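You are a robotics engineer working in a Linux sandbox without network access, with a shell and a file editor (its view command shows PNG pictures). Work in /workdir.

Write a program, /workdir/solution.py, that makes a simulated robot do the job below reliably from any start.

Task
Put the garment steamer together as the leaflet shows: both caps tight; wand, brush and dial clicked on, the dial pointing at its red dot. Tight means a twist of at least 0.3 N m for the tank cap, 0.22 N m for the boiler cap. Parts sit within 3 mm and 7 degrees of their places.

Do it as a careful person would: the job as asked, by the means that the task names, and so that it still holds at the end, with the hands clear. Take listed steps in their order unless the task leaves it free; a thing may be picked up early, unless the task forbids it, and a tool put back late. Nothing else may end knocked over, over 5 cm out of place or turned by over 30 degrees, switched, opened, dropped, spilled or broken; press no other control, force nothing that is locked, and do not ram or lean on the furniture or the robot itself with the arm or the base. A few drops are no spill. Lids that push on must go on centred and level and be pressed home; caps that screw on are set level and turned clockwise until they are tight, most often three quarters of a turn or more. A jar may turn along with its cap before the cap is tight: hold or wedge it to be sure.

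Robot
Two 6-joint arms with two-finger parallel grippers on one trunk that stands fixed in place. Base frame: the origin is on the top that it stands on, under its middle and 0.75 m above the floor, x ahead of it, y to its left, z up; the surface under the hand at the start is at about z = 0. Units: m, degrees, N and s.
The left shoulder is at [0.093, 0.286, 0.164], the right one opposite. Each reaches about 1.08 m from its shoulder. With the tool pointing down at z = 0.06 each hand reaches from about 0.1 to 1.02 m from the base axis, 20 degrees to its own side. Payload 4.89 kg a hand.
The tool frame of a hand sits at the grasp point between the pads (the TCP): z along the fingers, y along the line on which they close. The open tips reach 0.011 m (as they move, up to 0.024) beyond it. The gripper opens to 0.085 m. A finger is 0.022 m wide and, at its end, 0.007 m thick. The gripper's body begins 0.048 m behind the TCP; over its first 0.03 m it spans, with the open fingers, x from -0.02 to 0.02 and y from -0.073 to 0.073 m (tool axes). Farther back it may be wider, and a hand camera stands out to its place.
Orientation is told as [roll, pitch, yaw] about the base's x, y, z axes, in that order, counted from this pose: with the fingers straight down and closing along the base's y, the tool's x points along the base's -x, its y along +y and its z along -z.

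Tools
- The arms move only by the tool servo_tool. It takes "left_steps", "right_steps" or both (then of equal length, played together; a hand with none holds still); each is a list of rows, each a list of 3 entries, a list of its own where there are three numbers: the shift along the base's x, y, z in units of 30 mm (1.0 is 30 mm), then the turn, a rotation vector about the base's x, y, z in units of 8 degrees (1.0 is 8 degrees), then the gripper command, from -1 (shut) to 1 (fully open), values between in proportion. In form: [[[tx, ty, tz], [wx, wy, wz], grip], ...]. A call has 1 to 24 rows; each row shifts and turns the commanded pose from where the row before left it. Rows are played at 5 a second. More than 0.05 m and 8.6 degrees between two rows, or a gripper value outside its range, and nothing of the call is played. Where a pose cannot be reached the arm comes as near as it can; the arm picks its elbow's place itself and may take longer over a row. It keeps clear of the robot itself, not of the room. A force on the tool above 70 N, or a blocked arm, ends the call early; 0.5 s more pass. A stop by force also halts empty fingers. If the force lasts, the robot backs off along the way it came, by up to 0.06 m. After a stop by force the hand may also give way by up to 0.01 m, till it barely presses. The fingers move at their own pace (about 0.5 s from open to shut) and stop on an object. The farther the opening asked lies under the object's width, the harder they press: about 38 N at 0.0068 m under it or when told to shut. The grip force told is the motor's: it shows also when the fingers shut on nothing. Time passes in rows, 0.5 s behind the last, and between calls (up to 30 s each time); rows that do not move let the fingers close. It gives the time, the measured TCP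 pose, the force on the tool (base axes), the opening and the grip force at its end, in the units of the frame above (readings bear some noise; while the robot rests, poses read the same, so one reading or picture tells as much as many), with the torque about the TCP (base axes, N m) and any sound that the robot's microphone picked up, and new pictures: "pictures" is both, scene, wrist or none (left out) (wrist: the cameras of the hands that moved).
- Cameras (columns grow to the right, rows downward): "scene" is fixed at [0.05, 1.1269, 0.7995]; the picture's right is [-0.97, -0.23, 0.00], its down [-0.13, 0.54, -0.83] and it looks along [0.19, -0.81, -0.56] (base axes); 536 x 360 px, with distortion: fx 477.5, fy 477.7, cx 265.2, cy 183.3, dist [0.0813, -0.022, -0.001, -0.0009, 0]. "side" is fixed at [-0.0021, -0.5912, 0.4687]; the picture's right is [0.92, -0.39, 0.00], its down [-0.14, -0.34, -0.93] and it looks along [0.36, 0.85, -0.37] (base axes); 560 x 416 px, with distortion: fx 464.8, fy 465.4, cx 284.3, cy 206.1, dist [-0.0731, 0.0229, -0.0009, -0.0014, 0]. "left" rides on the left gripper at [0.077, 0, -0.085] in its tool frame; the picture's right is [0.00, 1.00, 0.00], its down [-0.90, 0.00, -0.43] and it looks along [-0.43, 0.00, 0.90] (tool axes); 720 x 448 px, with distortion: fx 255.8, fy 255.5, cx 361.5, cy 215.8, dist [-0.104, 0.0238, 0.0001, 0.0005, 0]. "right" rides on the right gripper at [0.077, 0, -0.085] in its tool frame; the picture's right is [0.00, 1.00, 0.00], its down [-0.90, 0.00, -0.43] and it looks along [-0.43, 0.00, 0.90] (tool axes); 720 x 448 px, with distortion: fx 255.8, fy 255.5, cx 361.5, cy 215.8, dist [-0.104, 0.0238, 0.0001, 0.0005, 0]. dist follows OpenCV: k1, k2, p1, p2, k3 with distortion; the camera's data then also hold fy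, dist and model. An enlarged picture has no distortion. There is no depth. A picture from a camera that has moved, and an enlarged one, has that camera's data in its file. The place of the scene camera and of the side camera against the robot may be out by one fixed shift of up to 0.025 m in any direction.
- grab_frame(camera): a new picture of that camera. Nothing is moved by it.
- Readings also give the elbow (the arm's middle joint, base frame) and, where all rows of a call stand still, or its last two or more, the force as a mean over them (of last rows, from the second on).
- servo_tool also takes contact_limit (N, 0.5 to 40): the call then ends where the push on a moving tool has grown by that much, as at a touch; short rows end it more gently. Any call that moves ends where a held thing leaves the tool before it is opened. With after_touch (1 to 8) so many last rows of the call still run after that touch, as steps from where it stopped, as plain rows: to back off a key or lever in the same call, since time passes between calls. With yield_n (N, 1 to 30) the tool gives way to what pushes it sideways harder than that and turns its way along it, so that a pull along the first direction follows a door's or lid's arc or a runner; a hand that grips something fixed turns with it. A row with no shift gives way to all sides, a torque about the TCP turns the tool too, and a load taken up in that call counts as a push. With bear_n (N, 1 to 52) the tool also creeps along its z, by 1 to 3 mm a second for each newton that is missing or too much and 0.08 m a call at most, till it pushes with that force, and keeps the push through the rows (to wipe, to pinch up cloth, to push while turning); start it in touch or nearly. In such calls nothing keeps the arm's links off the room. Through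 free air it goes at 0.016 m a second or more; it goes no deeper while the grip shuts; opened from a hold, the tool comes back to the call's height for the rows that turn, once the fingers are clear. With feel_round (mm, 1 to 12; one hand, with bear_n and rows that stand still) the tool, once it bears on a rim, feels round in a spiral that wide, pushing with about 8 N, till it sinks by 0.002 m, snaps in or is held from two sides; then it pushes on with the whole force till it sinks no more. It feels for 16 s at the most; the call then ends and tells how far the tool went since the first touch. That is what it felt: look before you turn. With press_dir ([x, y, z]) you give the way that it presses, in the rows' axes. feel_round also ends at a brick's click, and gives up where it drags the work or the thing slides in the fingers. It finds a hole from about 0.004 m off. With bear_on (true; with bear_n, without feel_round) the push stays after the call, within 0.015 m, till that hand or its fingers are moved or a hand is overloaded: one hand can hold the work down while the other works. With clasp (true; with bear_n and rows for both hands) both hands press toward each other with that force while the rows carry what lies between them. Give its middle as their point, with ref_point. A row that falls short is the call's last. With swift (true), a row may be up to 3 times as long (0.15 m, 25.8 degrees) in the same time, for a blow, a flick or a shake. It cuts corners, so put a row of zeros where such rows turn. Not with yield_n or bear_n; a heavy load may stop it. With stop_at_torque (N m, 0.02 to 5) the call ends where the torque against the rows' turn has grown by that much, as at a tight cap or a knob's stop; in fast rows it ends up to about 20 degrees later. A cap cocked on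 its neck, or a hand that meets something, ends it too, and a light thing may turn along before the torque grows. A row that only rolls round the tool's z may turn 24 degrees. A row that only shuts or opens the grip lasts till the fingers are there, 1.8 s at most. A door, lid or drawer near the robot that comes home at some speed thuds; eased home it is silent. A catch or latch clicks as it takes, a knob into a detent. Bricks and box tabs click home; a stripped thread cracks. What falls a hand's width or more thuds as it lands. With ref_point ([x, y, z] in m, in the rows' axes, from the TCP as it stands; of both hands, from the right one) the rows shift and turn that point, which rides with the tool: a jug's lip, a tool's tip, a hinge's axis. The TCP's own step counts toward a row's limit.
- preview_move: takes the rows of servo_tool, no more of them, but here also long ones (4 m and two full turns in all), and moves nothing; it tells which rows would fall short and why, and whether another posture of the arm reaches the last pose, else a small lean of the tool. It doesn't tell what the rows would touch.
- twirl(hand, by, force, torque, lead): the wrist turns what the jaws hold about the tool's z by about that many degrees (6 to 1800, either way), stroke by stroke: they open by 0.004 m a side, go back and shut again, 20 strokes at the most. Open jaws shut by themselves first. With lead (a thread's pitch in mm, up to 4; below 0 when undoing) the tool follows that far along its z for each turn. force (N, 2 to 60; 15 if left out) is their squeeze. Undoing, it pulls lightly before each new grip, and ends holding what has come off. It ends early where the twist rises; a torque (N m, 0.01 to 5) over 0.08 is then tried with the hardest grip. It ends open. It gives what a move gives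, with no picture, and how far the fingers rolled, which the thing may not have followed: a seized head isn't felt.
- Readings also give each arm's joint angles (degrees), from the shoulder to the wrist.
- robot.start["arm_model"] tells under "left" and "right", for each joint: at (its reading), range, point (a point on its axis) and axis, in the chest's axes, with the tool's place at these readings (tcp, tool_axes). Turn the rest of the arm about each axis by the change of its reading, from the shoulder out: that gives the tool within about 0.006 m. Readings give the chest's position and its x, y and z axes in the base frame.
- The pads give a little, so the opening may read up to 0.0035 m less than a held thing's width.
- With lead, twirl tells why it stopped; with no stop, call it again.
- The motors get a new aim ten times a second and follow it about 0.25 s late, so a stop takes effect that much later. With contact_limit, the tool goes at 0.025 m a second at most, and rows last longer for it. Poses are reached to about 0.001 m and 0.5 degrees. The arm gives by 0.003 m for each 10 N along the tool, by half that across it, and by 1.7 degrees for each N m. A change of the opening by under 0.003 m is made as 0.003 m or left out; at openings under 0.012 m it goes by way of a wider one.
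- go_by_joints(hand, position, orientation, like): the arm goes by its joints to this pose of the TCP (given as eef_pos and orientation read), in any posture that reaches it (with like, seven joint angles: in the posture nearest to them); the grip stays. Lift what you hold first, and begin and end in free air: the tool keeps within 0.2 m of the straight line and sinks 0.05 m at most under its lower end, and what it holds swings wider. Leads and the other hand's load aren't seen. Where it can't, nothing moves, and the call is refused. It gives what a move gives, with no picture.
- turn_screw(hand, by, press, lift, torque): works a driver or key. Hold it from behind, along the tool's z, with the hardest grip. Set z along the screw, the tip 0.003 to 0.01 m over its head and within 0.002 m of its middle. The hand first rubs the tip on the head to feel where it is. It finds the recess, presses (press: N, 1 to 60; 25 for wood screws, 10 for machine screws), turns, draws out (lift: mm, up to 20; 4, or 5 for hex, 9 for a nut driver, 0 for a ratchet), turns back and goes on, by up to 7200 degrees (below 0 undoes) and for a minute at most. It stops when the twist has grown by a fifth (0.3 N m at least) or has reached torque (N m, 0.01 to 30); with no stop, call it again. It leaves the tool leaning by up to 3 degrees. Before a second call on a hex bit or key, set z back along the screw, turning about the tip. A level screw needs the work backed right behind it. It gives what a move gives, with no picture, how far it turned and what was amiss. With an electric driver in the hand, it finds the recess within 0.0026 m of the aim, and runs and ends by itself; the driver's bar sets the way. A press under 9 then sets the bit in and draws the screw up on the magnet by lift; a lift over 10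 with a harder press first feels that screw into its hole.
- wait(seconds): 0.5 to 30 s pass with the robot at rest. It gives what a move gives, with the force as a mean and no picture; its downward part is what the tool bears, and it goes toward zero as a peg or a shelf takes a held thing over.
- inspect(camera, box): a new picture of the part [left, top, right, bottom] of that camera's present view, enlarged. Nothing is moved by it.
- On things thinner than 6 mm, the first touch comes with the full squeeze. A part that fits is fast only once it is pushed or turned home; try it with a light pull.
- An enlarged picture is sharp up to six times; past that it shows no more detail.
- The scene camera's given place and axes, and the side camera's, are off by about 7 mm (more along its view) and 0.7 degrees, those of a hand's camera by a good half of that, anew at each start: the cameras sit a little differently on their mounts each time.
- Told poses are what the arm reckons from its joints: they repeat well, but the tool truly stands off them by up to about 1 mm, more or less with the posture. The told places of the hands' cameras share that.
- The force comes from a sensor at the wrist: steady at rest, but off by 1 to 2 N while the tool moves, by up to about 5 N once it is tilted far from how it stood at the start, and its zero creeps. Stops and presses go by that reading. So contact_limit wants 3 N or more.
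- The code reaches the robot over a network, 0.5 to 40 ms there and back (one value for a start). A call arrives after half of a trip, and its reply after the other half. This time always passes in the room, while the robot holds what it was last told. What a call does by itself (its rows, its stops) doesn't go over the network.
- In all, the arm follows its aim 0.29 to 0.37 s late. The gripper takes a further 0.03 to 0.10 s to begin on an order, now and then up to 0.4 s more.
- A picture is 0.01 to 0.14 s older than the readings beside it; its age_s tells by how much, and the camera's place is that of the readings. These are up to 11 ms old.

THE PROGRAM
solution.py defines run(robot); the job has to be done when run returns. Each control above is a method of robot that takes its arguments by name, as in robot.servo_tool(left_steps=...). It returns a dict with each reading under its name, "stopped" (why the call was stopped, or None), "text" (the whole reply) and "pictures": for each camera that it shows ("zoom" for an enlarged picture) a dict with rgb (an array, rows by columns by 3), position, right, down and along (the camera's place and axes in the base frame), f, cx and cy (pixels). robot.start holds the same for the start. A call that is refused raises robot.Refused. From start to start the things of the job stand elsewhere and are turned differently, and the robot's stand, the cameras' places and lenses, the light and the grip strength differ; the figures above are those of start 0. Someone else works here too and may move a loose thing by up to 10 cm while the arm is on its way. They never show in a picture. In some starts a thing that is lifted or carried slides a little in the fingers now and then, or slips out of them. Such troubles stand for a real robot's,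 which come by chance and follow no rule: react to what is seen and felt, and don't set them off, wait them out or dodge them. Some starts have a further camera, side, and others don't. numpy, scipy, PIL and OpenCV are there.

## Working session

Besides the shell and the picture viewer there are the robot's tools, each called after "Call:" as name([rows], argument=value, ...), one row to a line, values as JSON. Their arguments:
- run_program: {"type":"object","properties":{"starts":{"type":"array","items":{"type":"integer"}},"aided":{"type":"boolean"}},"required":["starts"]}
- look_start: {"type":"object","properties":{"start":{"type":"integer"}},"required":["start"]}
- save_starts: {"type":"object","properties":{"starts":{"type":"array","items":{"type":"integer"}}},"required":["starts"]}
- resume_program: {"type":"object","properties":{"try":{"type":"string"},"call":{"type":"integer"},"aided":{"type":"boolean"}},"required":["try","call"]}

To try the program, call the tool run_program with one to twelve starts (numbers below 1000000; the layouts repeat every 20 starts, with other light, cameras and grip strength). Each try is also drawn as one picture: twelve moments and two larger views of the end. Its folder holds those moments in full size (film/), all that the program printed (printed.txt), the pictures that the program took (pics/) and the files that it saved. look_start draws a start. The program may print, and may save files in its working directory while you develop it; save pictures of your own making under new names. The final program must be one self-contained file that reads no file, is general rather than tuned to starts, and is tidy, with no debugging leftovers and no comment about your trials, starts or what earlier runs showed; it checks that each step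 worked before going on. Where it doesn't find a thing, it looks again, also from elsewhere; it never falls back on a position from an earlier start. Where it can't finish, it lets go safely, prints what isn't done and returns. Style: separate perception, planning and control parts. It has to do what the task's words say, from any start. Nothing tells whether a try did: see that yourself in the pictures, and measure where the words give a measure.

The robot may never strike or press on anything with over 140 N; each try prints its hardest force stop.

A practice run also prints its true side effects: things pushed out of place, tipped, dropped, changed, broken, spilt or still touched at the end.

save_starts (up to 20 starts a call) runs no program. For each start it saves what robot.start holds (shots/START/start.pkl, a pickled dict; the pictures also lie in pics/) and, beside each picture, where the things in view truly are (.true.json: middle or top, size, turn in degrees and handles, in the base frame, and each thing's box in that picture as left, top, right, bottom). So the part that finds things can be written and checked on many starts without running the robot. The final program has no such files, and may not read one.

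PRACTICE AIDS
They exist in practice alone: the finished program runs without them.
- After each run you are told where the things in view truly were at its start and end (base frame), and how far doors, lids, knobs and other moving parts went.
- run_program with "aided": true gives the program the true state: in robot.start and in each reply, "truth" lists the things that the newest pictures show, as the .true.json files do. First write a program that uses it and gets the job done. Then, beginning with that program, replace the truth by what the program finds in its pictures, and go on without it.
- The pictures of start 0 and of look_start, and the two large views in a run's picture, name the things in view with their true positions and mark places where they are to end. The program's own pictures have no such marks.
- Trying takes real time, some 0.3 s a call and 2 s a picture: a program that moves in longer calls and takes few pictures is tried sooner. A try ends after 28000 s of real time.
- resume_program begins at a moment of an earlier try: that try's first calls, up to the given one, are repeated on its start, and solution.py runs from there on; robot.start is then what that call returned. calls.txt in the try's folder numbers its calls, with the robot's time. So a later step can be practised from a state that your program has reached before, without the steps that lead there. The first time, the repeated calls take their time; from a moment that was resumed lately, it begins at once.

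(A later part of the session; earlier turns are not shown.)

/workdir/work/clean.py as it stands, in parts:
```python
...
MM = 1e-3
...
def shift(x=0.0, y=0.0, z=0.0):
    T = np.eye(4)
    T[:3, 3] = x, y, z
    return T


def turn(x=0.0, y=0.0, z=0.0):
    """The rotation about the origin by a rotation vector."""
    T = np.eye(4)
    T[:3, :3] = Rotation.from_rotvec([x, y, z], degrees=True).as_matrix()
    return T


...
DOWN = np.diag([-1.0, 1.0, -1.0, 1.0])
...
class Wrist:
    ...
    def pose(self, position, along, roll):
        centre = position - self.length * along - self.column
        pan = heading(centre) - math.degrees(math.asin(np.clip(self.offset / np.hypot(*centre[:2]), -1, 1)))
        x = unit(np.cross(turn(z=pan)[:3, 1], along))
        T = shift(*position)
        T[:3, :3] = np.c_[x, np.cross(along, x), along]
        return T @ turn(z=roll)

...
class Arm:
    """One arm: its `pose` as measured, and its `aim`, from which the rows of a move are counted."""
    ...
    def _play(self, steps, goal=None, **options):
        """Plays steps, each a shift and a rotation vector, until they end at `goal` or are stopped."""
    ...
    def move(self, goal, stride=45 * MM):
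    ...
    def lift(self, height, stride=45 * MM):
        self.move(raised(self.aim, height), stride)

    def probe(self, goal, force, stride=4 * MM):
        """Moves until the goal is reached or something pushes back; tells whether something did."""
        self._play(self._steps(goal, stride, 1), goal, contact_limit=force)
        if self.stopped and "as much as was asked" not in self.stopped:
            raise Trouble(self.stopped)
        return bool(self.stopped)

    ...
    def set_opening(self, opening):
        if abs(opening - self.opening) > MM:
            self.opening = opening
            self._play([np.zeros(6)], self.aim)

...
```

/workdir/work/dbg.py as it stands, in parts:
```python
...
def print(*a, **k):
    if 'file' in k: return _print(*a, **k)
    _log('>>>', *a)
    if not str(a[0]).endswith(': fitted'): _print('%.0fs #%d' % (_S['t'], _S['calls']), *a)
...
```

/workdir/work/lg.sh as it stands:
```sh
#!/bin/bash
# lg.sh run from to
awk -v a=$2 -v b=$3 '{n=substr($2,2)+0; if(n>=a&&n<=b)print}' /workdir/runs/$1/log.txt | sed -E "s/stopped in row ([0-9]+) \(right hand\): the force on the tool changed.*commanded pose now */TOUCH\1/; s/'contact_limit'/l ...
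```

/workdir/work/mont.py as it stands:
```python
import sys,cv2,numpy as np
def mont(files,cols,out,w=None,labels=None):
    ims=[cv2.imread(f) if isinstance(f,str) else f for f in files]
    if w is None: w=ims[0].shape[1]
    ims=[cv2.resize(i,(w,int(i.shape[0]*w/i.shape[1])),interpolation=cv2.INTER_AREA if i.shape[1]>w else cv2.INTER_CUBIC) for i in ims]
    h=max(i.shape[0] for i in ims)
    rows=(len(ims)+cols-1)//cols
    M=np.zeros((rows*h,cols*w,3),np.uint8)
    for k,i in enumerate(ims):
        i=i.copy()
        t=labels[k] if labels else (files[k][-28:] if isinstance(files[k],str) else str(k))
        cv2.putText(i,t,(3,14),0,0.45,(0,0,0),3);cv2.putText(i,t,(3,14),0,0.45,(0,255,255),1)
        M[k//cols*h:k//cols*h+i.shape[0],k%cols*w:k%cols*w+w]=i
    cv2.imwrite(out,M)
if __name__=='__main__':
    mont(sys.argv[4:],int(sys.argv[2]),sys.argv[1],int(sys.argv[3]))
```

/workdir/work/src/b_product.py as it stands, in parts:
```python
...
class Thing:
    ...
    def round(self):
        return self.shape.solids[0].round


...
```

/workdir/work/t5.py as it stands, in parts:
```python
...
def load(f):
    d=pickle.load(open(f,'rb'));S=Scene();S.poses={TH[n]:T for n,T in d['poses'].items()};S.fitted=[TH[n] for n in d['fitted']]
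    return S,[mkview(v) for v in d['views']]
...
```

```bash
cd /workdir; work/lg.sh 018_start27 186 212 220; echo; work/lg.sh 018_start31 205 240 220; echo;  work/lg.sh 018_start38 50 90 220
```

```text
 312.8 #186 . servo 4 [285.6,229.7,61.9] [-0.1,-0.1,-0.1] F [0.1,-0.1,-0.7] Tz -0.04 gap 45.9 36.2 
 315.1 #187 . servo 6 [285.7,229.5,192.5] [-0.1,-0.1,-0.1] F [-0.2,-0.3,-0.9] Tz -0.01 gap 45.9 36.6 
 320.6 #188 . servo 24 [224.9,39.1,192.6] [0.2,0.0,-168.3] F [-0.1,-0.1,-0.6] Tz -0.02 gap 45.9 37.0 
 321.9 #189 . servo 3 [218.0,19.3,192.2] [0.0,0.1,-148.4] F [-0.1,-0.3,-0.4] Tz -0.01 gap 45.9 36.9 
 321.9 #191 load tank cap True foot moved [0.0,0.0,0.0] rot [0.0,0.0,0.0] [(0.8,[0.9,0.3,0.0],-0.0),(0.84,[1.0,0.4,0.1],0.1)] (218.1 19.3 158.5 yaw -148.4 tilt 0.1) o46 TRUE [0.219,0.019,0.174] yaw 122.0 tilt 0 z [0.159,
 321.9 #191 confirm water tank True (283.7 58.9 49.6 yaw -178.2 tilt 0.5) [0.76] o47 TRUE [0.283,0.059,0.091] yaw -178.0 tilt 0 z [0.05,0.132] [1.1,-0.4,0.5]
 323.2 #192 . servo 1 [218.0,19.0,202.6] [0.0,0.1,-148.5] F [0.1,0.4,-0.9] Tz 0.0 gap 45.9 36.4 
 324.7 #193 . servo 4 [283.4,60.0,202.7] [0.5,-0.3,-148.4] F [-0.3,0.0,-0.3] Tz 0.01 gap 45.9 37.0 
 325.6 #194 . servo 1 [283.2,60.0,190.6] [0.5,-0.3,-147.9] F [-0.2,0.1,0.1] Tz 0.01 gap 45.9 36.1 
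 325.6 #195 load tank cap True foot moved [0.0,0.0,0.0] rot [0.0,0.0,0.0] [(0.79,[0.9,0.4,0.0],-0.0),(0.84,[1.2,0.5,-0.1],0.1)] (283.2 59.7 156.9 yaw -147.9 tilt 0.6) o48 TRUE [0.284,0.06,0.173] yaw 122.0 tilt 1 z [0.157
 325.6 #196 confirm water tank True (284.1 59.2 49.7 yaw -178.2 tilt 0.5) [0.74,0.58] o49 TRUE [0.283,0.059,0.091] yaw -178.0 tilt 0 z [0.05,0.132] [1.6,-0.3,0.5]
 327.4 #197 . servo 3 {lim: 5} [282.2,60.3,183.7] [0.3,0.4,-147.9] F [-0.4,0.1,-0.1] Tz 0.03 gap 45.9 37.3 
 329.8 #198 . servo 12 {lim: 5} [282.4,59.8,163.7] [0.2,0.1,-147.9] F [-1.2,-0.4,-1.8] Tz 0.0 gap 45.9 36.7 TOUCH9l
 347.3 #199 . servo 2 {'bear_n': 12,'feel_round': 4,'press_dir': [0,0,-1]} [283.0,53.1,161.7] [-1.6,1.0,-147.3] F [-6.3,9.2,9.8] Tz 0.02 gap 45.9 36.5 the right tool went since the first touch: [0.0006,-0.0062,0.0009]
 350.2 #200 . servo 11 [284.2,49.5,186.0] [-0.1,0.8,-147.3] F [0.3,-0.4,-1.7] Tz -0.01 gap 45.9 36.7 
 351.1 #201 . servo 1 [284.2,49.6,196.2] [-0.1,0.8,-147.3] F [-0.3,0.1,-1.4] Tz 0.0 gap 45.9 37.0 
 352.0 #202 . servo 1 [283.5,56.5,195.9] [1.7,-0.2,-148.3] F [0.0,-0.8,-1.1] Tz -0.02 gap 45.9 36.9 
 352.9 #203 . servo 1 [284.3,56.4,186.5] [1.7,-0.2,-148.3] F [0.0,0.1,-1.4] Tz 0.01 gap 45.9 36.8 
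 352.9 #204 load tank cap True foot moved [0.0,0.0,0.0] rot [0.0,0.0,0.0] [(0.73,[1.1,0.6,-0.0],-0.0),(0.81,[1.1,0.6,0.2],-0.2)] (284.7 55.5 152.8 yaw -148.3 tilt 1.7) o50 TRUE [0.285,0.056,0.168] yaw 122.0 tilt 2 z [0.1
 352.9 #205 confirm water tank False (284.1 59.2 49.7 yaw -178.2 tilt 0.5) [0.74,0.14] o51 TRUE [0.286,0.055,0.117] yaw 179.0 tilt 2 z [0.074,0.159] [1.6,-0.3,0.5]
 352.9 #205 >>> tank cap: the water tank is not where it was
 354.4 #206 . servo 1 [284.1,56.2,196.3] [1.7,-0.2,-148.3] F [-0.6,-0.2,-1.2] Tz 0.0 gap 45.9 36.9 
 359.9 #207 . servo 24 [286.0,208.6,196.7] [1.2,-0.4,20.7] F [0.0,-0.2,-1.0] Tz -0.02 gap 45.9 37.0 
 361.2 #208 . servo 3 [287.1,224.9,196.1] [1.5,-0.4,0.2] F [0.4,-0.9,-1.0] Tz -0.01 gap 45.9 36.9 
 363.2 #209 . servo 6 [288.5,231.4,100.7] [0.4,-0.8,0.1] F [0.0,-1.5,5.6] Tz -0.01 gap 47.4 35.4 stops so far: 1,the hardest at 70 N | stopped in row 6 (right hand): the force on the tool passed its limit at 70 N (the re
 363.2 #209 >>> Stopped: stopped in row 6 (right hand): the force on the tool passed its limit at 70 N (the readings are from after the stop); the commanded pose is now the measured one
 364.3 #210 . servo 2 [288.1,231.3,149.7] [1.0,-0.6,0.1] F [-0.3,-0.5,-0.6] Tz -0.02 gap 47.4 35.9 stops so far: 1,the hardest at 70 N
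 364.3 #210 >>> Not done: tank cap,wand,brush

 388.7 #205 confirm tank cap True (263.7 -5.1 121.2 yaw -149.4 tilt 0.3) [0.73] o50 TRUE [0.263,-0.005,0.137] yaw 124.0 tilt 0 z [0.121,0.152] [1.8,0.1,0.8]
 388.7 #205 >>> tank cap: fitted
 389.8 #206 . servo 1 [263.4,-3.2,192.5] [-0.6,0.4,80.6] F [1.3,0.3,0.3] Tz -0.04 gap 62.1 0.0 
 391.6 #207 . servo 6 [432.5,-132.5,191.8] [0.1,0.0,90.9] F [0.8,0.7,0.2] Tz -0.02 gap 62.1 0.1 
 391.6 #208 confirm wand True (432.6 -188.9 4.2 yaw -90.3 tilt 0.2) [0.84] o51 TRUE [0.432,-0.188,0.072] yaw -90.0 tilt 0 z [0.004,0.139] 
 391.6 #208 face wand False (432.6 -188.9 4.2 yaw -90.3 tilt 0.2) 0.22
 394.8 #209 . servo 12 [382.5,-188.0,192.3] [0.0,-0.1,-0.3] F [1.3,0.7,-0.4] Tz 0.0 gap 62.1 0.1 
 395.7 #210 . servo 1 [382.8,-187.9,157.0] [0.0,0.0,-0.2] F [0.2,0.5,0.2] Tz 0.01 gap 62.1 0.1 
 395.7 #211 face wand True (432.6 -188.9 4.2 yaw -90.3 tilt 0.2) 0.74
 396.8 #212 . servo 1 [382.8,-187.9,157.0] [0.0,-0.1,-0.2] F [0.4,0.4,0.1] Tz 0.0 gap 47.9 0.1 
 397.6 #213 . servo 1 [382.5,-187.7,171.8] [0.0,-0.1,-0.2] F [-0.2,-0.5,-0.8] Tz -0.03 gap 47.9 0.1 
 400.7 #214 . servo 12 [432.0,-188.3,172.0] [0.0,0.1,89.8] F [0.6,0.1,0.8] Tz -0.02 gap 47.9 0.0 
 400.7 #215 confirm wand True (432.5 -187.3 3.5 yaw -90.3 tilt 0.6) [0.76,0.84] o52 TRUE [0.432,-0.188,0.072] yaw -90.0 tilt 0 z [0.004,0.139] 
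 403.0 #216 . servo 7 {lim: 6} [432.2,-188.3,136.9] [-0.1,-0.4,89.7] F [0.5,-0.2,0.8] Tz 0.01 gap 47.9 0.1 
 404.0 #217 . servo 1 [432.2,-188.3,137.2] [0.0,-0.4,89.7] F [-0.3,-0.3,1.6] Tz 0.0 gap 32.0 41.0 
 405.5 #218 . servo 4 [432.1,-188.2,161.7] [-0.1,-0.4,89.7] F [0.0,1.0,-1.8] Tz -0.02 gap 32.0 42.1 
 408.0 #219 . servo 6 [431.6,-187.9,303.2] [0.0,-0.4,89.7] F [0.7,0.3,-1.5] Tz -0.03 gap 32.0 41.8 
 411.4 #220 . servo 14 [204.4,-14.8,303.0] [-0.1,-0.1,-9.6] F [0.9,0.3,-1.3] Tz -0.01 gap 32.0 42.0 
 412.5 #221 . servo 2 [204.4,-15.1,242.8] [0.2,-0.1,-10.0] F [-0.1,0.6,-0.8] Tz 0.0 gap 32.0 41.8 
 412.5 #223 load wand True foot moved [-3.1,0.4,0.8] rot [-0.0,-0.9,0.3] [(0.64,[-0.2,0.3,0.0],-0.0),(0.81,[-3.1,0.4,0.8],-0.9)] (207.9 -14.8 108.2 yaw 169.7 tilt 1.2) o53 TRUE [0.204,-0.014,0.177] yaw 170.0 tilt 1 z [0.
 412.5 #223 confirm base True (205.3 8.2 0.5 yaw 167.3 tilt 0.0) [0.86] o54 TRUE [0.205,0.008,0.036] yaw 167.0 tilt 0 z [0.0,0.072] 
 413.7 #224 . servo 1 [204.4,-15.1,252.9] [0.2,-0.1,-10.0] F [0.8,0.5,-1.6] Tz -0.03 gap 32.0 42.6 
 415.2 #225 . servo 4 [128.0,2.8,253.3] [0.2,1.0,-12.6] F [1.1,0.9,-0.9] Tz 0.01 gap 32.0 42.0 
 416.2 #226 . servo 2 [127.3,3.4,212.5] [0.0,1.0,-12.6] F [0.5,0.8,-0.8] Tz 0.01 gap 32.0 41.7 
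 416.2 #227 load wand True foot moved [0.0,0.0,0.0] rot [-0.0,-0.0,0.0] [(0.81,[-0.0,-0.1,0.0],-0.0),(0.82,[-0.6,-0.0,0.2],-0.2)] (128.2 3.6 77.9 yaw 167.1 tilt 0.1) o55 TRUE [0.125,0.004,0.147] yaw 167.0 tilt 2 z [0.078
 416.2 #228 confirm base True (205.3 8.2 0.1 yaw 167.2 tilt 0.0) [0.84,0.58] o56 TRUE [0.205,0.008,0.036] yaw 167.0 tilt 0 z [0.0,0.072] 
 417.9 #229 . servo 3 {lim: 10} [127.5,3.4,205.8] [-0.1,1.0,-12.6] F [0.7,-0.4,-1.1] Tz 0.0 gap 32.0 41.6 
 419.4 #230 . servo 9 {lim: 10} [127.8,3.9,201.0] [-0.1,1.1,-12.6] F [0.5,0.1,0.9] Tz 0.0 gap 32.0 41.6 TOUCH5l
 427.3 #231 . servo 2 {'bear_n': 12,'feel_round': 4,'press_dir': [0,0,-1]} [129.8,3.1,183.3] [-0.6,0.4,-12.7] F [-2.8,-0.5,0.8] Tz -0.05 gap 32.0 42.0 the right tool went since the first touch: [0.0018,-0.0009,-0.0176] |
 430.1 #232 . servo 11 [130.4,3.4,212.3] [-0.8,0.8,-13.0] F [0.8,-0.7,-14.9] Tz -0.1 gap 32.0 41.4 
 431.0 #233 . servo 1 [128.5,3.3,212.8] [-0.3,1.1,-12.6] F [0.4,-0.3,-15.8] Tz -0.1 gap 32.0 41.5 
 431.0 #234 load wand True foot moved [1.2,-0.1,4.8] rot [-0.0,0.6,-0.2] [(0.37,[0.0,0.1,0.0],-0.0),(0.58,[1.2,-0.1,4.8],0.6)] (127.7 3.0 73.4 yaw 167.3 tilt 0.7) o57 TRUE [0.119,0.005,0.147] yaw 167.0 tilt 10 z [0.073,0
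 431.0 #235 confirm base False (205.3 8.2 0.1 yaw 167.2 tilt 0.0) [0.84,0.05] o58 TRUE [0.181,0.012,0.053] yaw 167.0 tilt 10 z [-0.001,0.107] 
 431.0 #235 >>> wand: the base is not where it was
 433.2 #236 . servo 4 [128.1,2.7,272.0] [-0.4,1.2,-12.5] F [0.6,0.8,-17.5] Tz -0.03 gap 32.0 41.8 
 437.6 #237 . servo 15 [434.2,-189.2,272.0] [-0.4,0.4,89.8] F [-0.1,0.8,-16.1] Tz 0.01 gap 32.0 41.7 
 439.4 #238 . servo 5 [440.0,-190.4,196.1] [-0.4,-0.3,89.7] F [11.2,-9.0,39.4] Tz 0.05 gap 32.5 41.4 
 439.4 #238 >>> Stopped: the arm fell short of its aim
 440.6 #239 . servo 2 [433.1,-188.9,222.5] [-0.5,0.8,89.6] F [0.1,1.3,-16.5] Tz -0.02 gap 32.0 42.0 
 440.6 #239 >>> Not done: wand,brush

 73.2 #50 confirm limescale trap True (301.3 141.7 32.3 yaw -12.5 tilt 0.2) [0.83] o8 TRUE [0.301,0.141,0.06] yaw -103.0 tilt 0 z [0.032,0.087] [0.7,0.2,0.2]
 73.2 #50 >>> limescale trap: fitted
 76.0 #51 . servo 9 [238.9,-11.0,124.9] [0.1,0.0,135.1] F [0.3,-0.4,0.0] Tz 0.01 gap 29.6 0.1 
 77.0 #52 . servo 2 [238.9,-10.7,66.6] [0.3,0.1,135.2] F [0.3,-0.4,0.1] Tz 0.01 gap 29.6 0.1 
 77.0 #53 confirm seal ring True (279.6 -51.0 4.1 yaw 0.0 tilt 0.7) [0.88] o9 TRUE [0.279,-0.052,0.009] yaw -30.0 tilt 0 z [0.005,0.013] 
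 78.3 #54 . servo 1 [238.7,-10.9,66.7] [0.2,0.1,135.2] F [0.5,-0.2,0.3] Tz 0.01 gap 58.8 0.1 
 79.3 #55 . servo 2 [279.3,-51.4,66.9] [-0.1,-0.8,120.0] F [0.5,-1.1,-0.3] Tz 0.0 gap 58.8 0.0 
 80.1 #56 . servo 1 [279.1,-51.0,45.4] [-0.1,-0.6,120.0] F [1.0,-1.3,0.8] Tz 0.02 gap 58.8 0.1 
 80.1 #57 confirm seal ring True (279.6 -51.0 4.1 yaw 0.0 tilt 0.1) [0.86,0.73] o10 TRUE [0.279,-0.052,0.009] yaw -30.0 tilt 0 z [0.005,0.013] 
 81.7 #58 . servo 4 {lim: 6} [279.4,-50.6,28.9] [0.0,-0.2,120.0] F [0.2,-0.9,0.7] Tz 0.01 gap 58.8 0.0 
 83.0 #59 . servo 1 [279.0,-50.7,31.3] [0.1,-0.2,119.4] F [-2.0,-2.0,7.1] Tz -0.36 gap 42.0 35.6 
 84.4 #60 . servo 4 [279.1,-50.6,53.7] [0.2,-0.1,119.2] F [0.1,-1.4,-1.7] Tz -0.48 gap 42.0 35.7 
 85.9 #61 . servo 4 [279.2,-50.3,122.2] [-0.2,-0.2,120.0] F [0.8,-0.1,0.4] Tz 0.0 gap 30.8 0.1 stopped in row 4 (right hand): the held thing left the tool; the commanded pose is now the measured one
 85.9 #61 >>> seal ring: stopped in row 4 (right hand): the held thing left the tool; the commanded pose is now the measured one
 86.9 #62 . servo 1 [279.0,-50.5,122.0] [-0.1,-0.2,120.0] F [0.5,-0.4,0.0] Tz 0.0 gap 58.8 0.1 
 87.8 #63 . servo 1 [279.0,-50.2,162.4] [-0.2,-0.2,120.0] F [0.2,-0.4,-0.6] Tz 0.01 gap 58.8 0.0 
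 89.3 #64 . servo 4 [278.8,-50.6,280.1] [-0.1,-0.2,120.0] F [0.5,-0.9,-0.4] Tz 0.0 gap 58.8 0.2 
 93.3 #65 . servo 17 [299.9,260.5,279.3] [0.1,0.1,-0.1] F [0.9,-1.1,-0.2] Tz 0.0 gap 58.8 0.0 
 94.8 #67 . servo 4 [399.9,260.2,280.1] [0.1,0.2,0.0] F [0.6,-0.2,-0.5] Tz 0.03 gap 58.8 0.1 
 96.5 #69 . servo 5 [399.6,80.0,280.7] [0.2,0.0,0.0] F [0.2,-0.6,-0.2] Tz 0.0 gap 58.8 0.1 
 97.9 #71 . servo 4 [299.2,79.8,279.8] [0.1,-0.1,0.0] F [0.3,-0.5,0.4] Tz 0.0 gap 58.8 0.0 
 99.6 #73 . servo 5 [299.9,-100.1,279.9] [0.3,-0.1,0.1] F [0.0,0.0,0.2] Tz 0.01 gap 58.8 0.1 
 101.1 #75 . servo 4 [400.9,-99.8,280.2] [-0.3,0.0,0.2] F [0.2,-0.8,-0.4] Tz 0.01 gap 58.8 0.0 
 101.1 #76 survey 11 missing: []
 101.1 #76 found seal ring (275.7 -44.4 3.7 yaw -0.0 tilt 0.1) 0.75
 106.8 #77 . servo 9 [304.1,4.8,279.7] [-0.4,0.0,60.2] F [0.9,-0.7,-0.1] Tz 0.01 gap 58.8 0.0 
 108.6 #78 . servo 6 [303.8,5.1,66.7] [-0.3,0.0,60.1] F [0.2,-0.1,0.0] Tz 0.02 gap 58.8 0.0 
 108.6 #79 confirm seal ring True (275.8 -43.9 4.1 yaw -0.0 tilt 0.6) [0.87] o12 TRUE [0.275,-0.044,0.009] yaw -29.0 tilt 0 z [0.005,0.013] 
 110.0 #80 . servo 2 [275.5,-43.9,67.0] [0.1,-0.6,60.1] F [0.5,-0.6,-0.5] Tz 0.01 gap 58.8 0.0 
 110.8 #81 . servo 1 [275.8,-43.7,46.1] [0.1,-0.4,60.1] F [-0.1,-0.3,0.0] Tz 0.02 gap 58.8 0.1 
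 110.8 #82 confirm seal ring True (275.9 -43.9 4.5 yaw 0.0 tilt 0.2) [0.84,0.71] o13 TRUE [0.275,-0.044,0.009] yaw -29.0 tilt 0 z [0.005,0.013] 
 112.4 #83 . servo 4 {lim: 6} [275.6,-43.9,29.5] [0.0,-0.4,60.1] F [0.5,-0.8,0.2] Tz 0.03 gap 58.8 0.0 
 113.5 #84 . servo 1 [275.7,-43.7,30.9] [-0.4,-0.7,59.7] F [-0.4,0.2,5.0] Tz -0.65 gap 42.0 35.6 
 114.9 #85 . servo 4 [275.7,-44.3,54.7] [0.9,0.0,59.4] F [0.1,-1.0,-4.1] Tz -0.34 gap 42.0 35.4 
 116.7 #86 . servo 4 [274.8,-43.9,132.3] [0.0,-0.3,60.2] F [0.5,-0.6,-4.0] Tz -0.05 gap 41.7 35.0 
 117.2 #87 . servo 10 [276.6,-40.4,132.6] [-0.1,-0.3,59.7] F [0.2,-0.1,0.1] Tz 0.02 gap 30.8 0.2 heard: thud | stopped in row 1 (right hand): the held thing left the tool; the commanded pose is now the measured one
 117.2 #87 >>> seal ring: stopped in row 1 (right hand): the held thing left the tool; the commanded pose is now the measured one
 118.2 #88 . servo 1 [276.6,-40.4,132.5] [-0.1,-0.3,59.7] F [0.1,0.0,0.2] Tz 0.02 gap 58.8 0.0 
 119.1 #89 . servo 1 [276.6,-40.5,173.0] [-0.1,-0.4,59.7] F [0.3,-0.8,-0.4] Tz 0.01 gap 58.8 0.1 
 120.6 #90 . servo 4 [276.3,-40.7,280.4] [-0.1,-0.4,59.7] F [0.4,-0.2,-0.2] Tz 0.01 gap 58.8 0.1 
```

```bash
cd /workdir; python3 work/mont.py work/m.png 2 720 runs/018_start38/o009* runs/018_start38/o010* runs/018_start38/pics/000_right.png runs/018_start38/pics/000_scene.png 2>&1 | tail -1; ls runs/018_start38/pics | head -20
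```

```text
000_left.json
000_left.png
000_right.json
000_right.png
000_scene.json
000_scene.png
000_side.json
000_side.png
010_zoom.json
010_zoom.png
012_zoom.json
012_zoom.png
014_zoom.json
014_zoom.png
017_zoom.json
017_zoom.png
019_zoom.json
019_zoom.png
021_zoom.json
021_zoom.png
```

View /workdir/work/m.png

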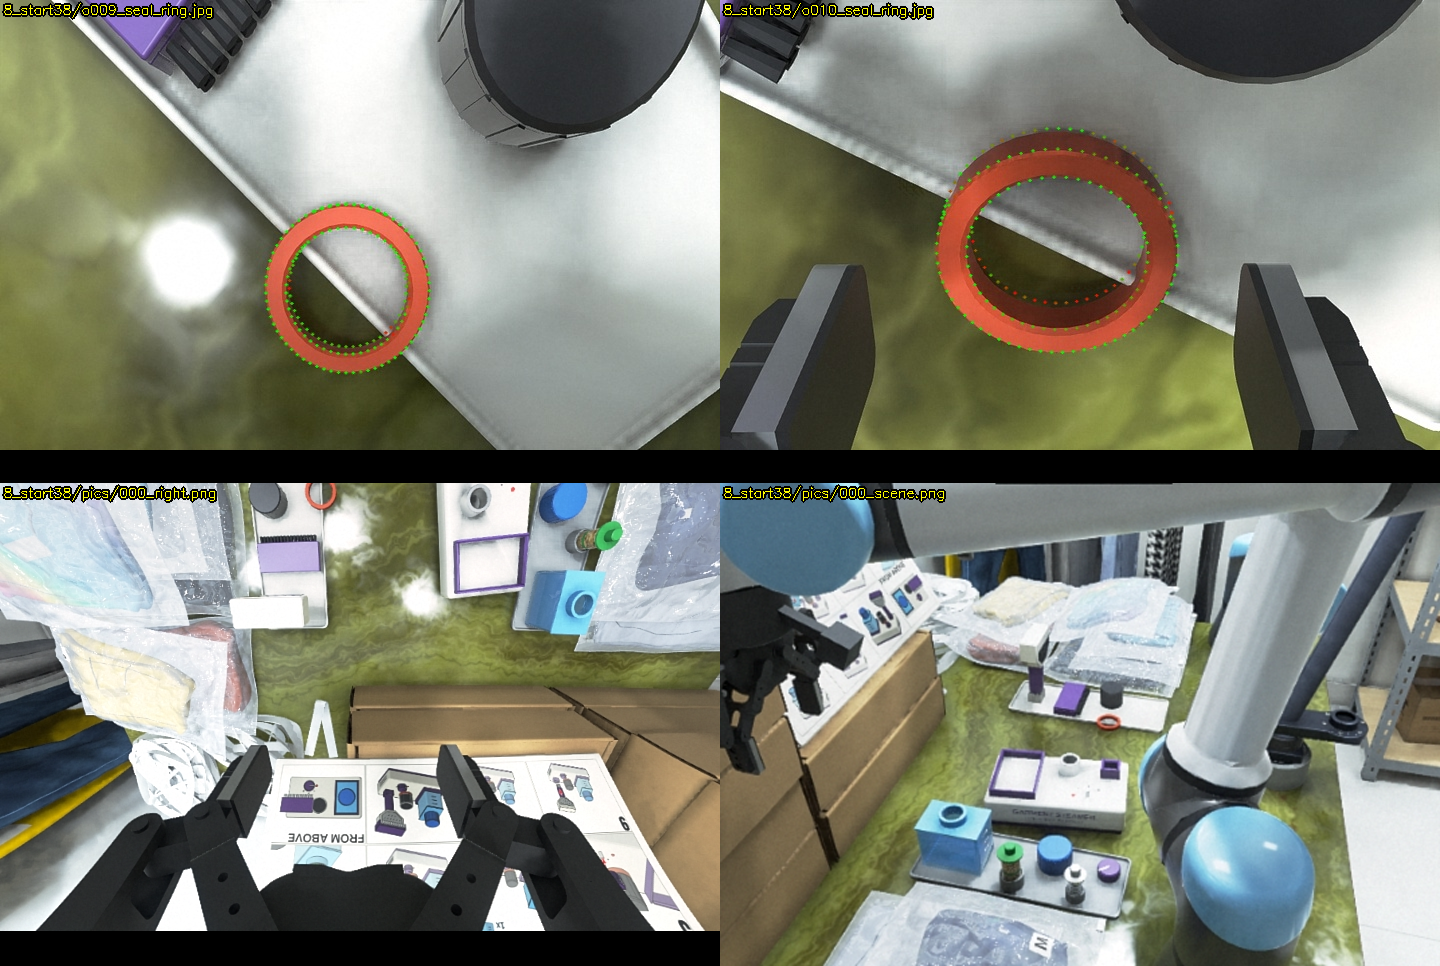

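```bash
cd /workdir; cat work/lay.py; ls shots; python3 - <<'E'
import json,glob,numpy as np
for s in range(20):
    d={}
    for f in glob.glob(f'shots/{s}/**/*.true.json',recursive=True):
        j=json.load(open(f)); j=j if isinstance(j,list) else j.get('things',j)
        for t in j: d[t['name']]=t
    w=d.get('steam wand')
    def rel(n):
        if n not in d or not w: return None
        a=np.radians(w['yaw']+90);R=np.array([[np.cos(a),np.sin(a)],[-np.sin(a),np.cos(a)]])
        return (R@(np.array(d[n]['centre'][:2])-w['centre'][:2])*1e3).round().astype(int).tolist(),d[n]['foot_top_z'][0],d[n]['tilt']
    print(s,w and w['centre'][:2],w and w['yaw'],'ring',rel('seal ring'),'cap',rel('boiler cap'),'brush',rel('fabric brush'))
print(d.get('wand tray'),d.get('tank tray'))
E
```

```text
import pickle,json,glob,numpy as np
for s in range(20):
    st=pickle.load(open(f'shots/{s}/start.pkl','rb'))
    T={}
    for f in glob.glob(f'shots/{s}/pics/*.true.json'):
        for t in json.load(open(f))['things']: T[t['name']]=t
    b=T['steamer base'];a=np.radians(b['yaw']);c=np.array(b['centre'][:2]);R=np.array([[np.cos(a),-np.sin(a)],[np.sin(a),np.cos(a)]])
    f=lambda x,y:np.round(c*1000+R@[x,y]).astype(int)
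    g=lambda n:np.round(np.array(T[n]['centre'][:2])*1000).astype(int) if n in T else None
    print(s,'yaw',b['yaw'],'neck',f(14,22),'frame',f(-60,0),'sock',f(74,22),'pin',f(45,-30),'wand',g('steam wand'),'tank',g('water tank'),'L',st['left_eef_pos'],'R',st['right_eef_pos'],st['right_orientation'][2])
print(st.keys());print(json.dumps(st['arm_model']['right'])[:1500])
0
1
10
11
12
13
14
15
16
17
18
19
2
3
4
5
6
7
8
9
0 [0.427, -0.07] -91.0 ring ([-208, -2], 0.004, 0) cap ([-140, 17], 0.004, 0) brush ([-68, 0], 0.004, 0)
1 [0.429, -0.09] -92.0 ring ([-208, -1], 0.004, 0) cap ([-136, -1], 0.004, 0) brush ([-68, 0], 0.004, 0)
2 [0.425, -0.1] -90.0 ring ([-208, 0], 0.004, 0) cap ([-136, 0], 0.004, 0) brush ([-68, 0], 0.004, 0)
3 [0.433, -0.088] -94.0 ring ([-208, -21], 0.004, 0) cap ([-144, 26], 0.004, 0) brush ([-69, 0], 0.004, 0)
4 [0.433, -0.081] -89.0 ring ([-208, 1], 0.004, 0) cap ([-136, 0], 0.004, 0) brush ([-69, 0], 0.004, 0)
5 [0.434, -0.097] -93.0 ring ([-207, -2], 0.004, 0) cap ([-137, 15], 0.004, 0) brush ([-68, -1], 0.004, 0)
6 [0.425, -0.1] -90.0 ring ([-208, 0], 0.004, 0) cap ([-136, 0], 0.004, 0) brush ([-68, 0], 0.004, 0)
7 [0.431, -0.129] -91.0 ring ([-208, -2], 0.004, 0) cap ([-136, 0], 0.004, 0) brush ([-68, 0], 0.004, 0)
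8 [0.429, -0.092] -90.0 ring ([-209, -12], 0.004, 0) cap ([-136, 2], 0.004, 0) brush ([-69, 1], 0.004, 0)
9 [0.432, -0.095] -91.0 ring ([-208, 0], 0.004, 0) cap ([-131, -16], 0.004, 0) brush ([-68, 0], 0.004, 0)
10 [0.425, -0.1] -90.0 ring ([-208, 0], 0.004, 0) cap ([-136, 0], 0.004, 0) brush ([-68, 0], 0.004, 0)
11 [0.432, -0.188] -90.0 ring ([-208, 1], 0.004, 0) cap ([-136, 0], 0.004, 0) brush ([-68, 0], 0.004, 0)
12 [0.425, -0.1] -90.0 ring ([-201, -12], 0.004, 0) cap ([-136, 0], 0.004, 0) brush ([-68, 0], 0.004, 0)
13 [0.425, -0.054] -87.0 ring ([-208, -2], 0.004, 0) cap ([-136, -1], 0.004, 0) brush ([-69, 0], 0.004, 0)
14 [0.435, -0.087] -89.0 ring ([-208, 1], 0.004, 0) cap ([-136, 0], 0.004, 0) brush ([-69, 0], 0.004, 0)
15 [0.429, -0.082] -89.0 ring ([-208, -1], 0.004, 0) cap ([-141, -14], 0.004, 0) brush ([-68, -1], 0.004, 0)
16 [0.425, -0.1] -90.0 ring ([-208, 0], 0.004, 0) cap ([-136, 0], 0.004, 0) brush ([-68, 0], 0.004, 0)
17 [0.432, -0.134] -90.0 ring ([-208, -1], 0.004, 0) cap ([-136, -1], 0.004, 0) brush ([-68, -1], 0.004, 0)
18 [0.425, -0.1] -90.0 ring ([-146, 49], 0.005, 0) cap ([-137, -20], 0.004, 0) brush ([-68, 0], 0.004, 0)
19 [0.431, -0.074] -87.0 ring ([-208, 1], 0.004, 0) cap ([-136, 0], 0.004, 0) brush ([-68, 1], 0.004, 0)
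None None
```

```bash
cd /workdir; cat work/clean.py > solution.py; cat >> solution.py <<'E'

def run(robot):
    st=dict(robot.start)
    import pickle
    class R:
        start=dict(pickle.load(open('/workdir/shots/18/start.pkl','rb')),**{k:v for k,v in robot.start.items() if k not in('arm_model','pictures')});Refused=robot.Refused
        def __getattr__(s,n): return getattr(robot,n)
    arm=Arm(R(),'right');arm.opening=.058
    def say(t): print(t,(arm.pose[:3,3]*1e3).round(1),round(arm.gap*1e3,1),[l for l in arm.text.split('\n') if l.startswith(('right_ft','right_wrist','right_gripper','heard'))])
    def pic(): robot.inspect(camera='right',box=[260,150,460,275])
    C=np.array([.2796,-.051,0])
    # low looks from outside the tray and along the rim
    for yaw in (-90,0):
        arm.move(shift(*C[:2],.12)@turn(z=yaw)@DOWN)
        arm.move(shift(*C[:2],.036)@turn(z=yaw)@shift(-.04,0,0)@DOWN if yaw==-90 else shift(*C[:2],.04)@turn(z=yaw)@DOWN)
        robot.inspect(camera='right',box=[260,170,460,330]);arm.lift(.08)
    # feel the rim and the floor with shut fingers
    arm.set_opening(0.0)
    for x,y in ((.215,-.051),(.215,-.1),(.215,-.02)):
        arm.move(shift(x,y,.05)@DOWN);arm.probe(shift(x,y,.02)@DOWN,4,MM);say('touch');arm.lift(.03)
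    arm.lift(.04)
    arm.set_opening(.058)
    for z in (.0325,.031,.0295):
        arm.move(shift(*C[:2],.06)@turn(z=90)@DOWN);arm.probe(shift(*C[:2],z)@turn(z=90)@DOWN,5);say('down')
        arm.set_opening(.046);say('46');arm.set_opening(.040);say('40');arm.set_opening(.031);say('31');pic()
        arm.lift(.004,.001);say('up4');pic();arm.lift(-.004,.001);arm.set_opening(.058);arm.lift(.03)
E
```

```text
(no output)
```

Call:
resume_program(try="018_start38", call=57)

```text
start 38: the program ran to its end; ended at 159 s after 55 calls; force stops 0; side effects: none; picture: runs/019_start38/film.png
truly, at the start (base frame, m): steamer base middle [0.311, 0.165, 0.036], turned -172.0 degrees; limescale trap middle [0.245, 0.328, 0.032], turned -90.0 degrees; seal ring middle [0.279, -0.052, 0.009], turned -30.0 degrees; water tank middle [0.415, 0.3, 0.045], turned -90.0 degrees; filter cartridge middle [0.33, 0.326, 0.039], turned -90.0 degrees; boiler cap middle [0.288, -0.12, 0.022], turned 0.0 degrees; steam dial middle [0.211, 0.282, 0.012], turned -140.0 degrees; tank cap middle [0.285, 0.28, 0.02], turned -90.0 degrees; steam wand middle [0.425, -0.1, 0.072], turned -90.0 degrees; fabric brush middle [0.357, -0.1, 0.013], turned -90.0 degrees; front flap middle [0.57, 0.533, 0.295], turned to 0.0 degrees (shut 0.0, open 90.0); front flap middle [0.575, 0.523, 0.379], turned to 0.0 degrees (shut 0.0, open 90.0); front flap middle [0.572, 0.537, 0.211], turned to 0.0 degrees (shut 0.0, open 90.0); front flap middle [0.569, 0.506, 0.462], turned to 0.0 degrees (shut 0.0, open 90.0); front flap middle [0.578, 0.54, 0.127], turned to 0.0 degrees (shut 0.0, open 90.0); mailer box lid middle [0.718, 0.533, 0.334], turned to -0.0 degrees (shut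 0.0, open 112.0)
truly, at the end (base frame, m): steamer base middle [0.311, 0.165, 0.036], turned -172.0 degrees; limescale trap middle [0.301, 0.141, 0.06], turned -103.0 degrees; seal ring middle [0.279, -0.049, 0.009], turned -14.0 degrees; water tank middle [0.415, 0.3, 0.045], turned -90.0 degrees; filter cartridge middle [0.33, 0.326, 0.039], turned -90.0 degrees; boiler cap middle [0.307, -0.113, 0.022], turned 17.0 degrees; steam dial middle [0.211, 0.282, 0.012], turned -140.0 degrees; tank cap middle [0.285, 0.28, 0.02], turned -90.0 degrees; steam wand middle [0.433, -0.056, 0.072], turned -75.0 degrees; fabric brush middle [0.369, -0.074, 0.013], turned -74.0 degrees; wand tray middle [0.337, -0.083, 0.011], turned -74.0 degrees; bagged black top middle [0.307, -0.337, 0.014], turned -91.0 degrees; bagged grey top middle [0.279, -0.344, 0.033], turned -90.0 degrees; bagged light blue top middle [0.279, -0.375, 0.048], turned -87.0 degrees; tank tray middle [0.325, 0.3, 0.012], turned -90.0 degrees; front flap middle [0.573, 0.166, 0.043], turned to 0.0 degrees (shut 0.0, open 90.0)
truly, parts that move: front flap turns from 0 (shut) to 90 (open) degrees: 0 at the start, 0 to 0 on the way, 0 at the end; front flap turns from 0 (shut) to 90 (open) degrees: 0 at the start, 0 to 0 on the way, 0 at the end; front flap turns from 0 (shut) to 90 (open) degrees: 0 at the start, 0 to 0 on the way, 0 at the end; front flap turns from 0 (shut) to 90 (open) degrees: 0 at the start, 0 to 0 on the way, 0 at the end; front flap turns from 0 (shut) to 90 (open) degrees: 0 at the start, 0 to 0 on the way, 0 at the end; mailer box lid turns from 0 (shut) to 112 (open) degrees: -0 at the start, -0 to -0 on the way, -0 at the end; front flap turns from 0 (shut) to 90 (open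) degrees: 0 at the start, 0 to 0 on the way, 0 at the end; front flap turns from 0 (shut) to 90 (open) degrees: 0 at the start, 0 to 0 on the way, 0 at the end
touch [214.7 -50.4  33.2] 0.0 ['right_ft_force: [0.6, -0.7, 0.1]', 'right_wrist_torque: [0.1, 0.08, 0.02]', 'right_gripper_force: 28.4']
touch [215.3 -99.9  28.2] 0.0 ['right_ft_force: [0.5, -0.3, 0.8]', 'right_wrist_torque: [0.04, 0.07, 0.03]', 'right_gripper_force: 28.3']
touch [214.9 -20.5  24.3] 0.0 ['right_ft_force: [0.4, 0.2, 0.6]', 'right_wrist_torque: [-0.04, 0.05, 0.03]', 'right_gripper_force: 29.0']
down [279.3 -51.1  32.8] 58.0 ['right_ft_force: [0.8, -0.2, -0.2]', 'right_wrist_torque: [0.0, 0.13, 0.02]', 'right_gripper_force: 0.2']
46 [279.3 -51.1  32.8] 46.1 ['right_ft_force: [0.8, -0.7, -0.3]', 'right_wrist_torque: [0.09, 0.11, 0.02]', 'right_gripper_force: 0.0']
40 [279.4 -51.1  32.7] 42.0 ['right_ft_force: [1.8, -0.2, -0.4]', 'right_wrist_torque: [0.09, 0.1, 0.17]', 'right_gripper_force: 6.7']
31 [279.1 -51.4  32.7] 42.0 ['right_ft_force: [0.2, -1.3, -0.1]', 'right_wrist_torque: [-0.1, 0.07, -0.48]', 'right_gripper_force: 31.8']
up4 [279.4 -50.9  36. ] 42.0 ['right_ft_force: [-0.1, -1.4, -1.5]', 'right_wrist_torque: [0.06, 0.18, -0.26]', 'right_gripper_force: 31.8']
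down [279.4 -51.2  31.2] 58.5 ['right_ft_force: [0.8, -0.4, -0.1]', 'right_wrist_torque: [0.05, 0.11, 0.03]', 'right_gripper_force: 0.0']
46 [279.4 -51.3  31.2] 46.4 ['right_ft_force: [0.5, -0.5, 0.1]', 'right_wrist_torque: [0.06, 0.08, 0.02]', 'right_gripper_force: 0.1']
40 [279.3 -51.2  31.5] 41.7 ['right_ft_force: [0.3, -0.7, 0.0]', 'right_wrist_torque: [0.08, 0.1, 0.09]', 'right_gripper_force: 4.2']
31 [279.2 -51.4  31.6] 40.8 ['right_ft_force: [-1.4, -1.5, 0.1]', 'right_wrist_torque: [-0.08, -0.11, -0.39]', 'right_gripper_force: 30.4']
up4 [279.3 -51.3  34.6] 40.5 ['right_ft_force: [0.5, 0.7, -3.5]', 'right_wrist_torque: [0.3, -0.05, 0.58]', 'right_gripper_force: 29.5']
down [279.1 -50.8  30.1] 58.0 ['right_ft_force: [0.8, 0.2, 0.5]', 'right_wrist_torque: [-0.04, 0.12, 0.02]', 'right_gripper_force: 0.1']
46 [279.1 -50.8  30.6] 46.1 ['right_ft_force: [0.3, -0.8, 2.3]', 'right_wrist_torque: [0.06, 0.04, 0.01]', 'right_gripper_force: 0.9']
40 [279.1 -50.9  31.5] 40.5 ['right_ft_force: [-1.1, -1.4, 6.3]', 'right_wrist_torque: [0.11, -0.01, -0.01]', 'right_gripper_force: 2.1']
31 [279.2 -51.1  31.6] 40.8 ['right_ft_force: [-2.3, 1.1, 6.3]', 'right_wrist_torque: [0.1, 0.04, -0.37]', 'right_gripper_force: 33.7']
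up4 [279.6 -51.2  33. ] 40.8 ['right_ft_force: [0.3, -1.1, -1.4]', 'right_wrist_torque: [-0.03, 0.06, -0.3]', 'right_gripper_force: 32.8']
```

```bash
cd /workdir; python3 work/mont.py work/m.png 3 560 runs/019_start38/pics/*zoom.png
```

```text
(no output)
```

View /workdir/work/m.png

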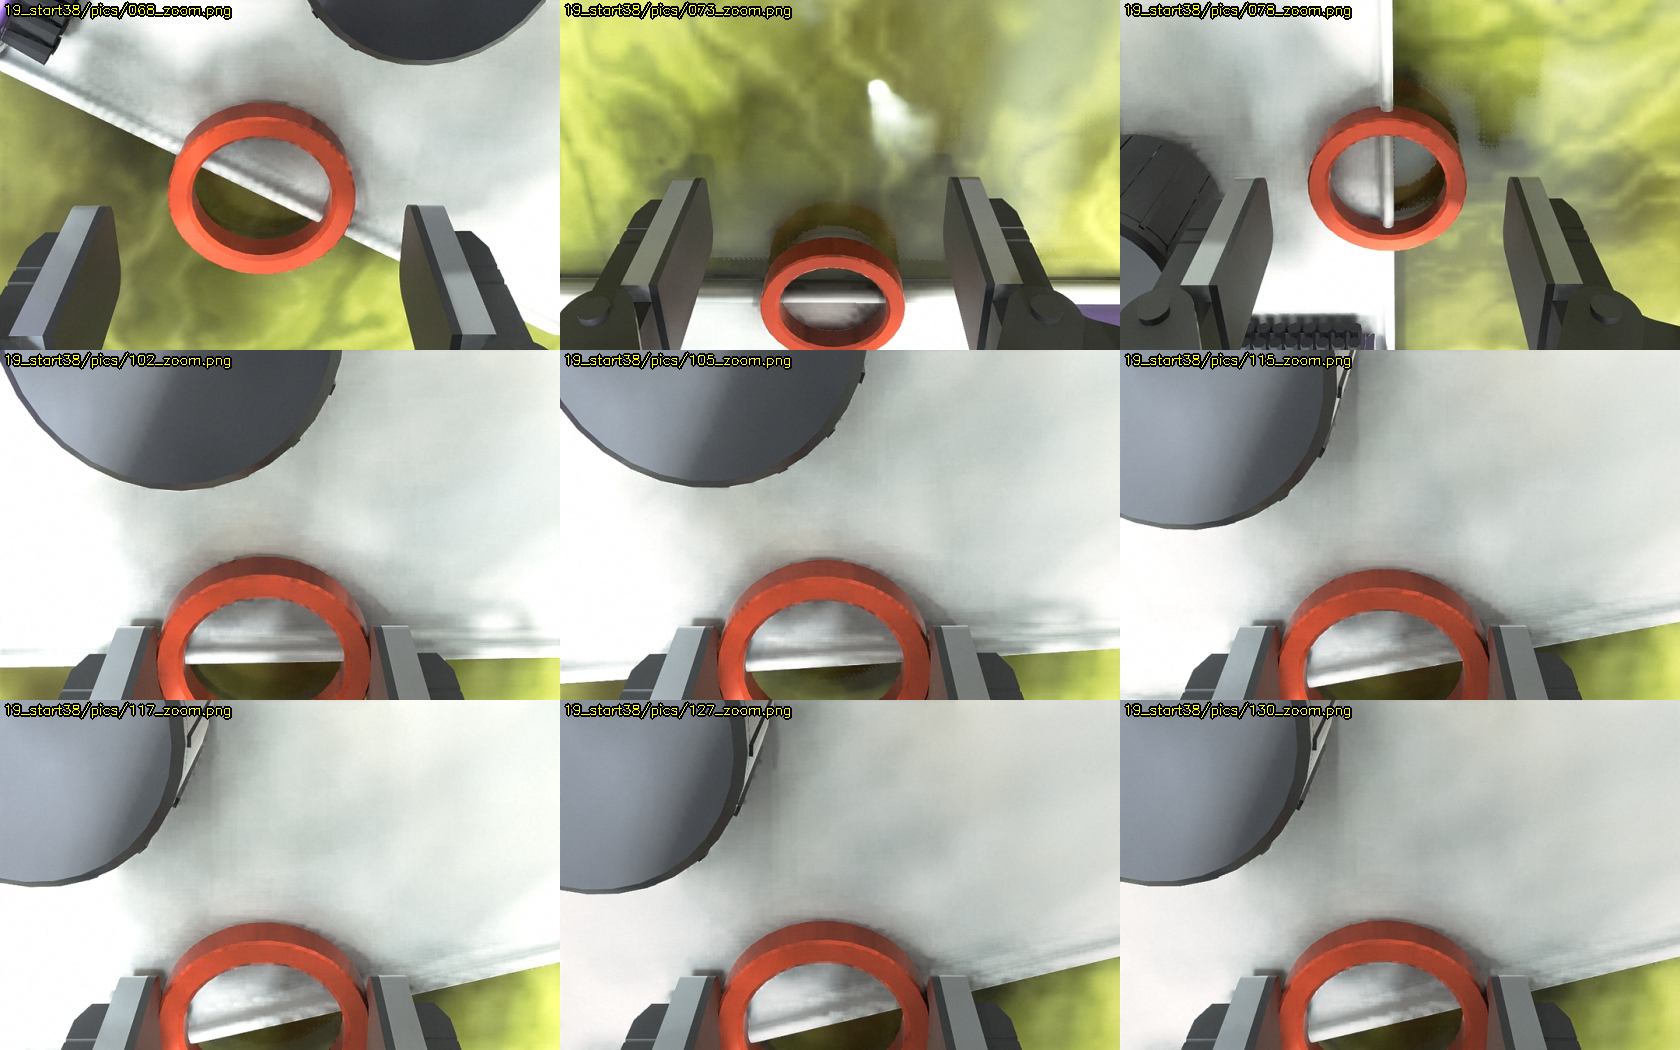

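```bash
cd /workdir; cat > work/exp_head.py <<'E'

def setup(robot):
    import pickle
    class R:
        start=dict(pickle.load(open('/workdir/shots/18/start.pkl','rb')),**{k:v for k,v in robot.start.items() if k not in('arm_model','pictures')});Refused=robot.Refused
        def __getattr__(s,n):
            def f(**k):
                r=getattr(robot,n)(**k);R.last=r;return r
            return f
    arm=Arm(R(),'right');arm.opening=arm.gap
    def say(t):
        r=R.last;print(t,(arm.pose[:3,3]*1e3).round(1),r['right_orientation'],round(arm.gap*1e3,1),r['right_gripper_force'],'F',r['right_ft_force'],'T',r['right_wrist_torque'],(r['stopped'] or '')[:70],[l for l in arm.text.split('\n') if l.startswith('heard')])
    def pic(): robot.inspect(camera='right',box=[260,170,460,330])
    return arm,say,pic
E
cat work/clean.py work/exp_head.py > solution.py; cat >> solution.py <<'E'
def run(robot):
    arm,say,pic=setup(robot)
    C=np.array([.2796,-.051,0])
    arm.move(shift(*C[:2],.06)@turn(z=0)@DOWN);arm.probe(shift(*C[:2],.0285)@turn(z=0)@DOWN,5);say('down')
    arm.set_opening(.039);say('39')
    arm._play([np.zeros(6)]*4,bear_n=15);say('bear')
    arm.opening=.02
    arm._play([np.zeros(6)]*4,bear_n=20);say('bear');pic()
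    for a in (5,5,5,5,-10,-10):
        arm._play([np.r_[0,0,0,0,0,a/2]]*2,bear_n=20);say('twist');pic()
    for k in range(4): arm.lift(.003,.001);say('up');
    pic()
E
```

```text
(no output)
```

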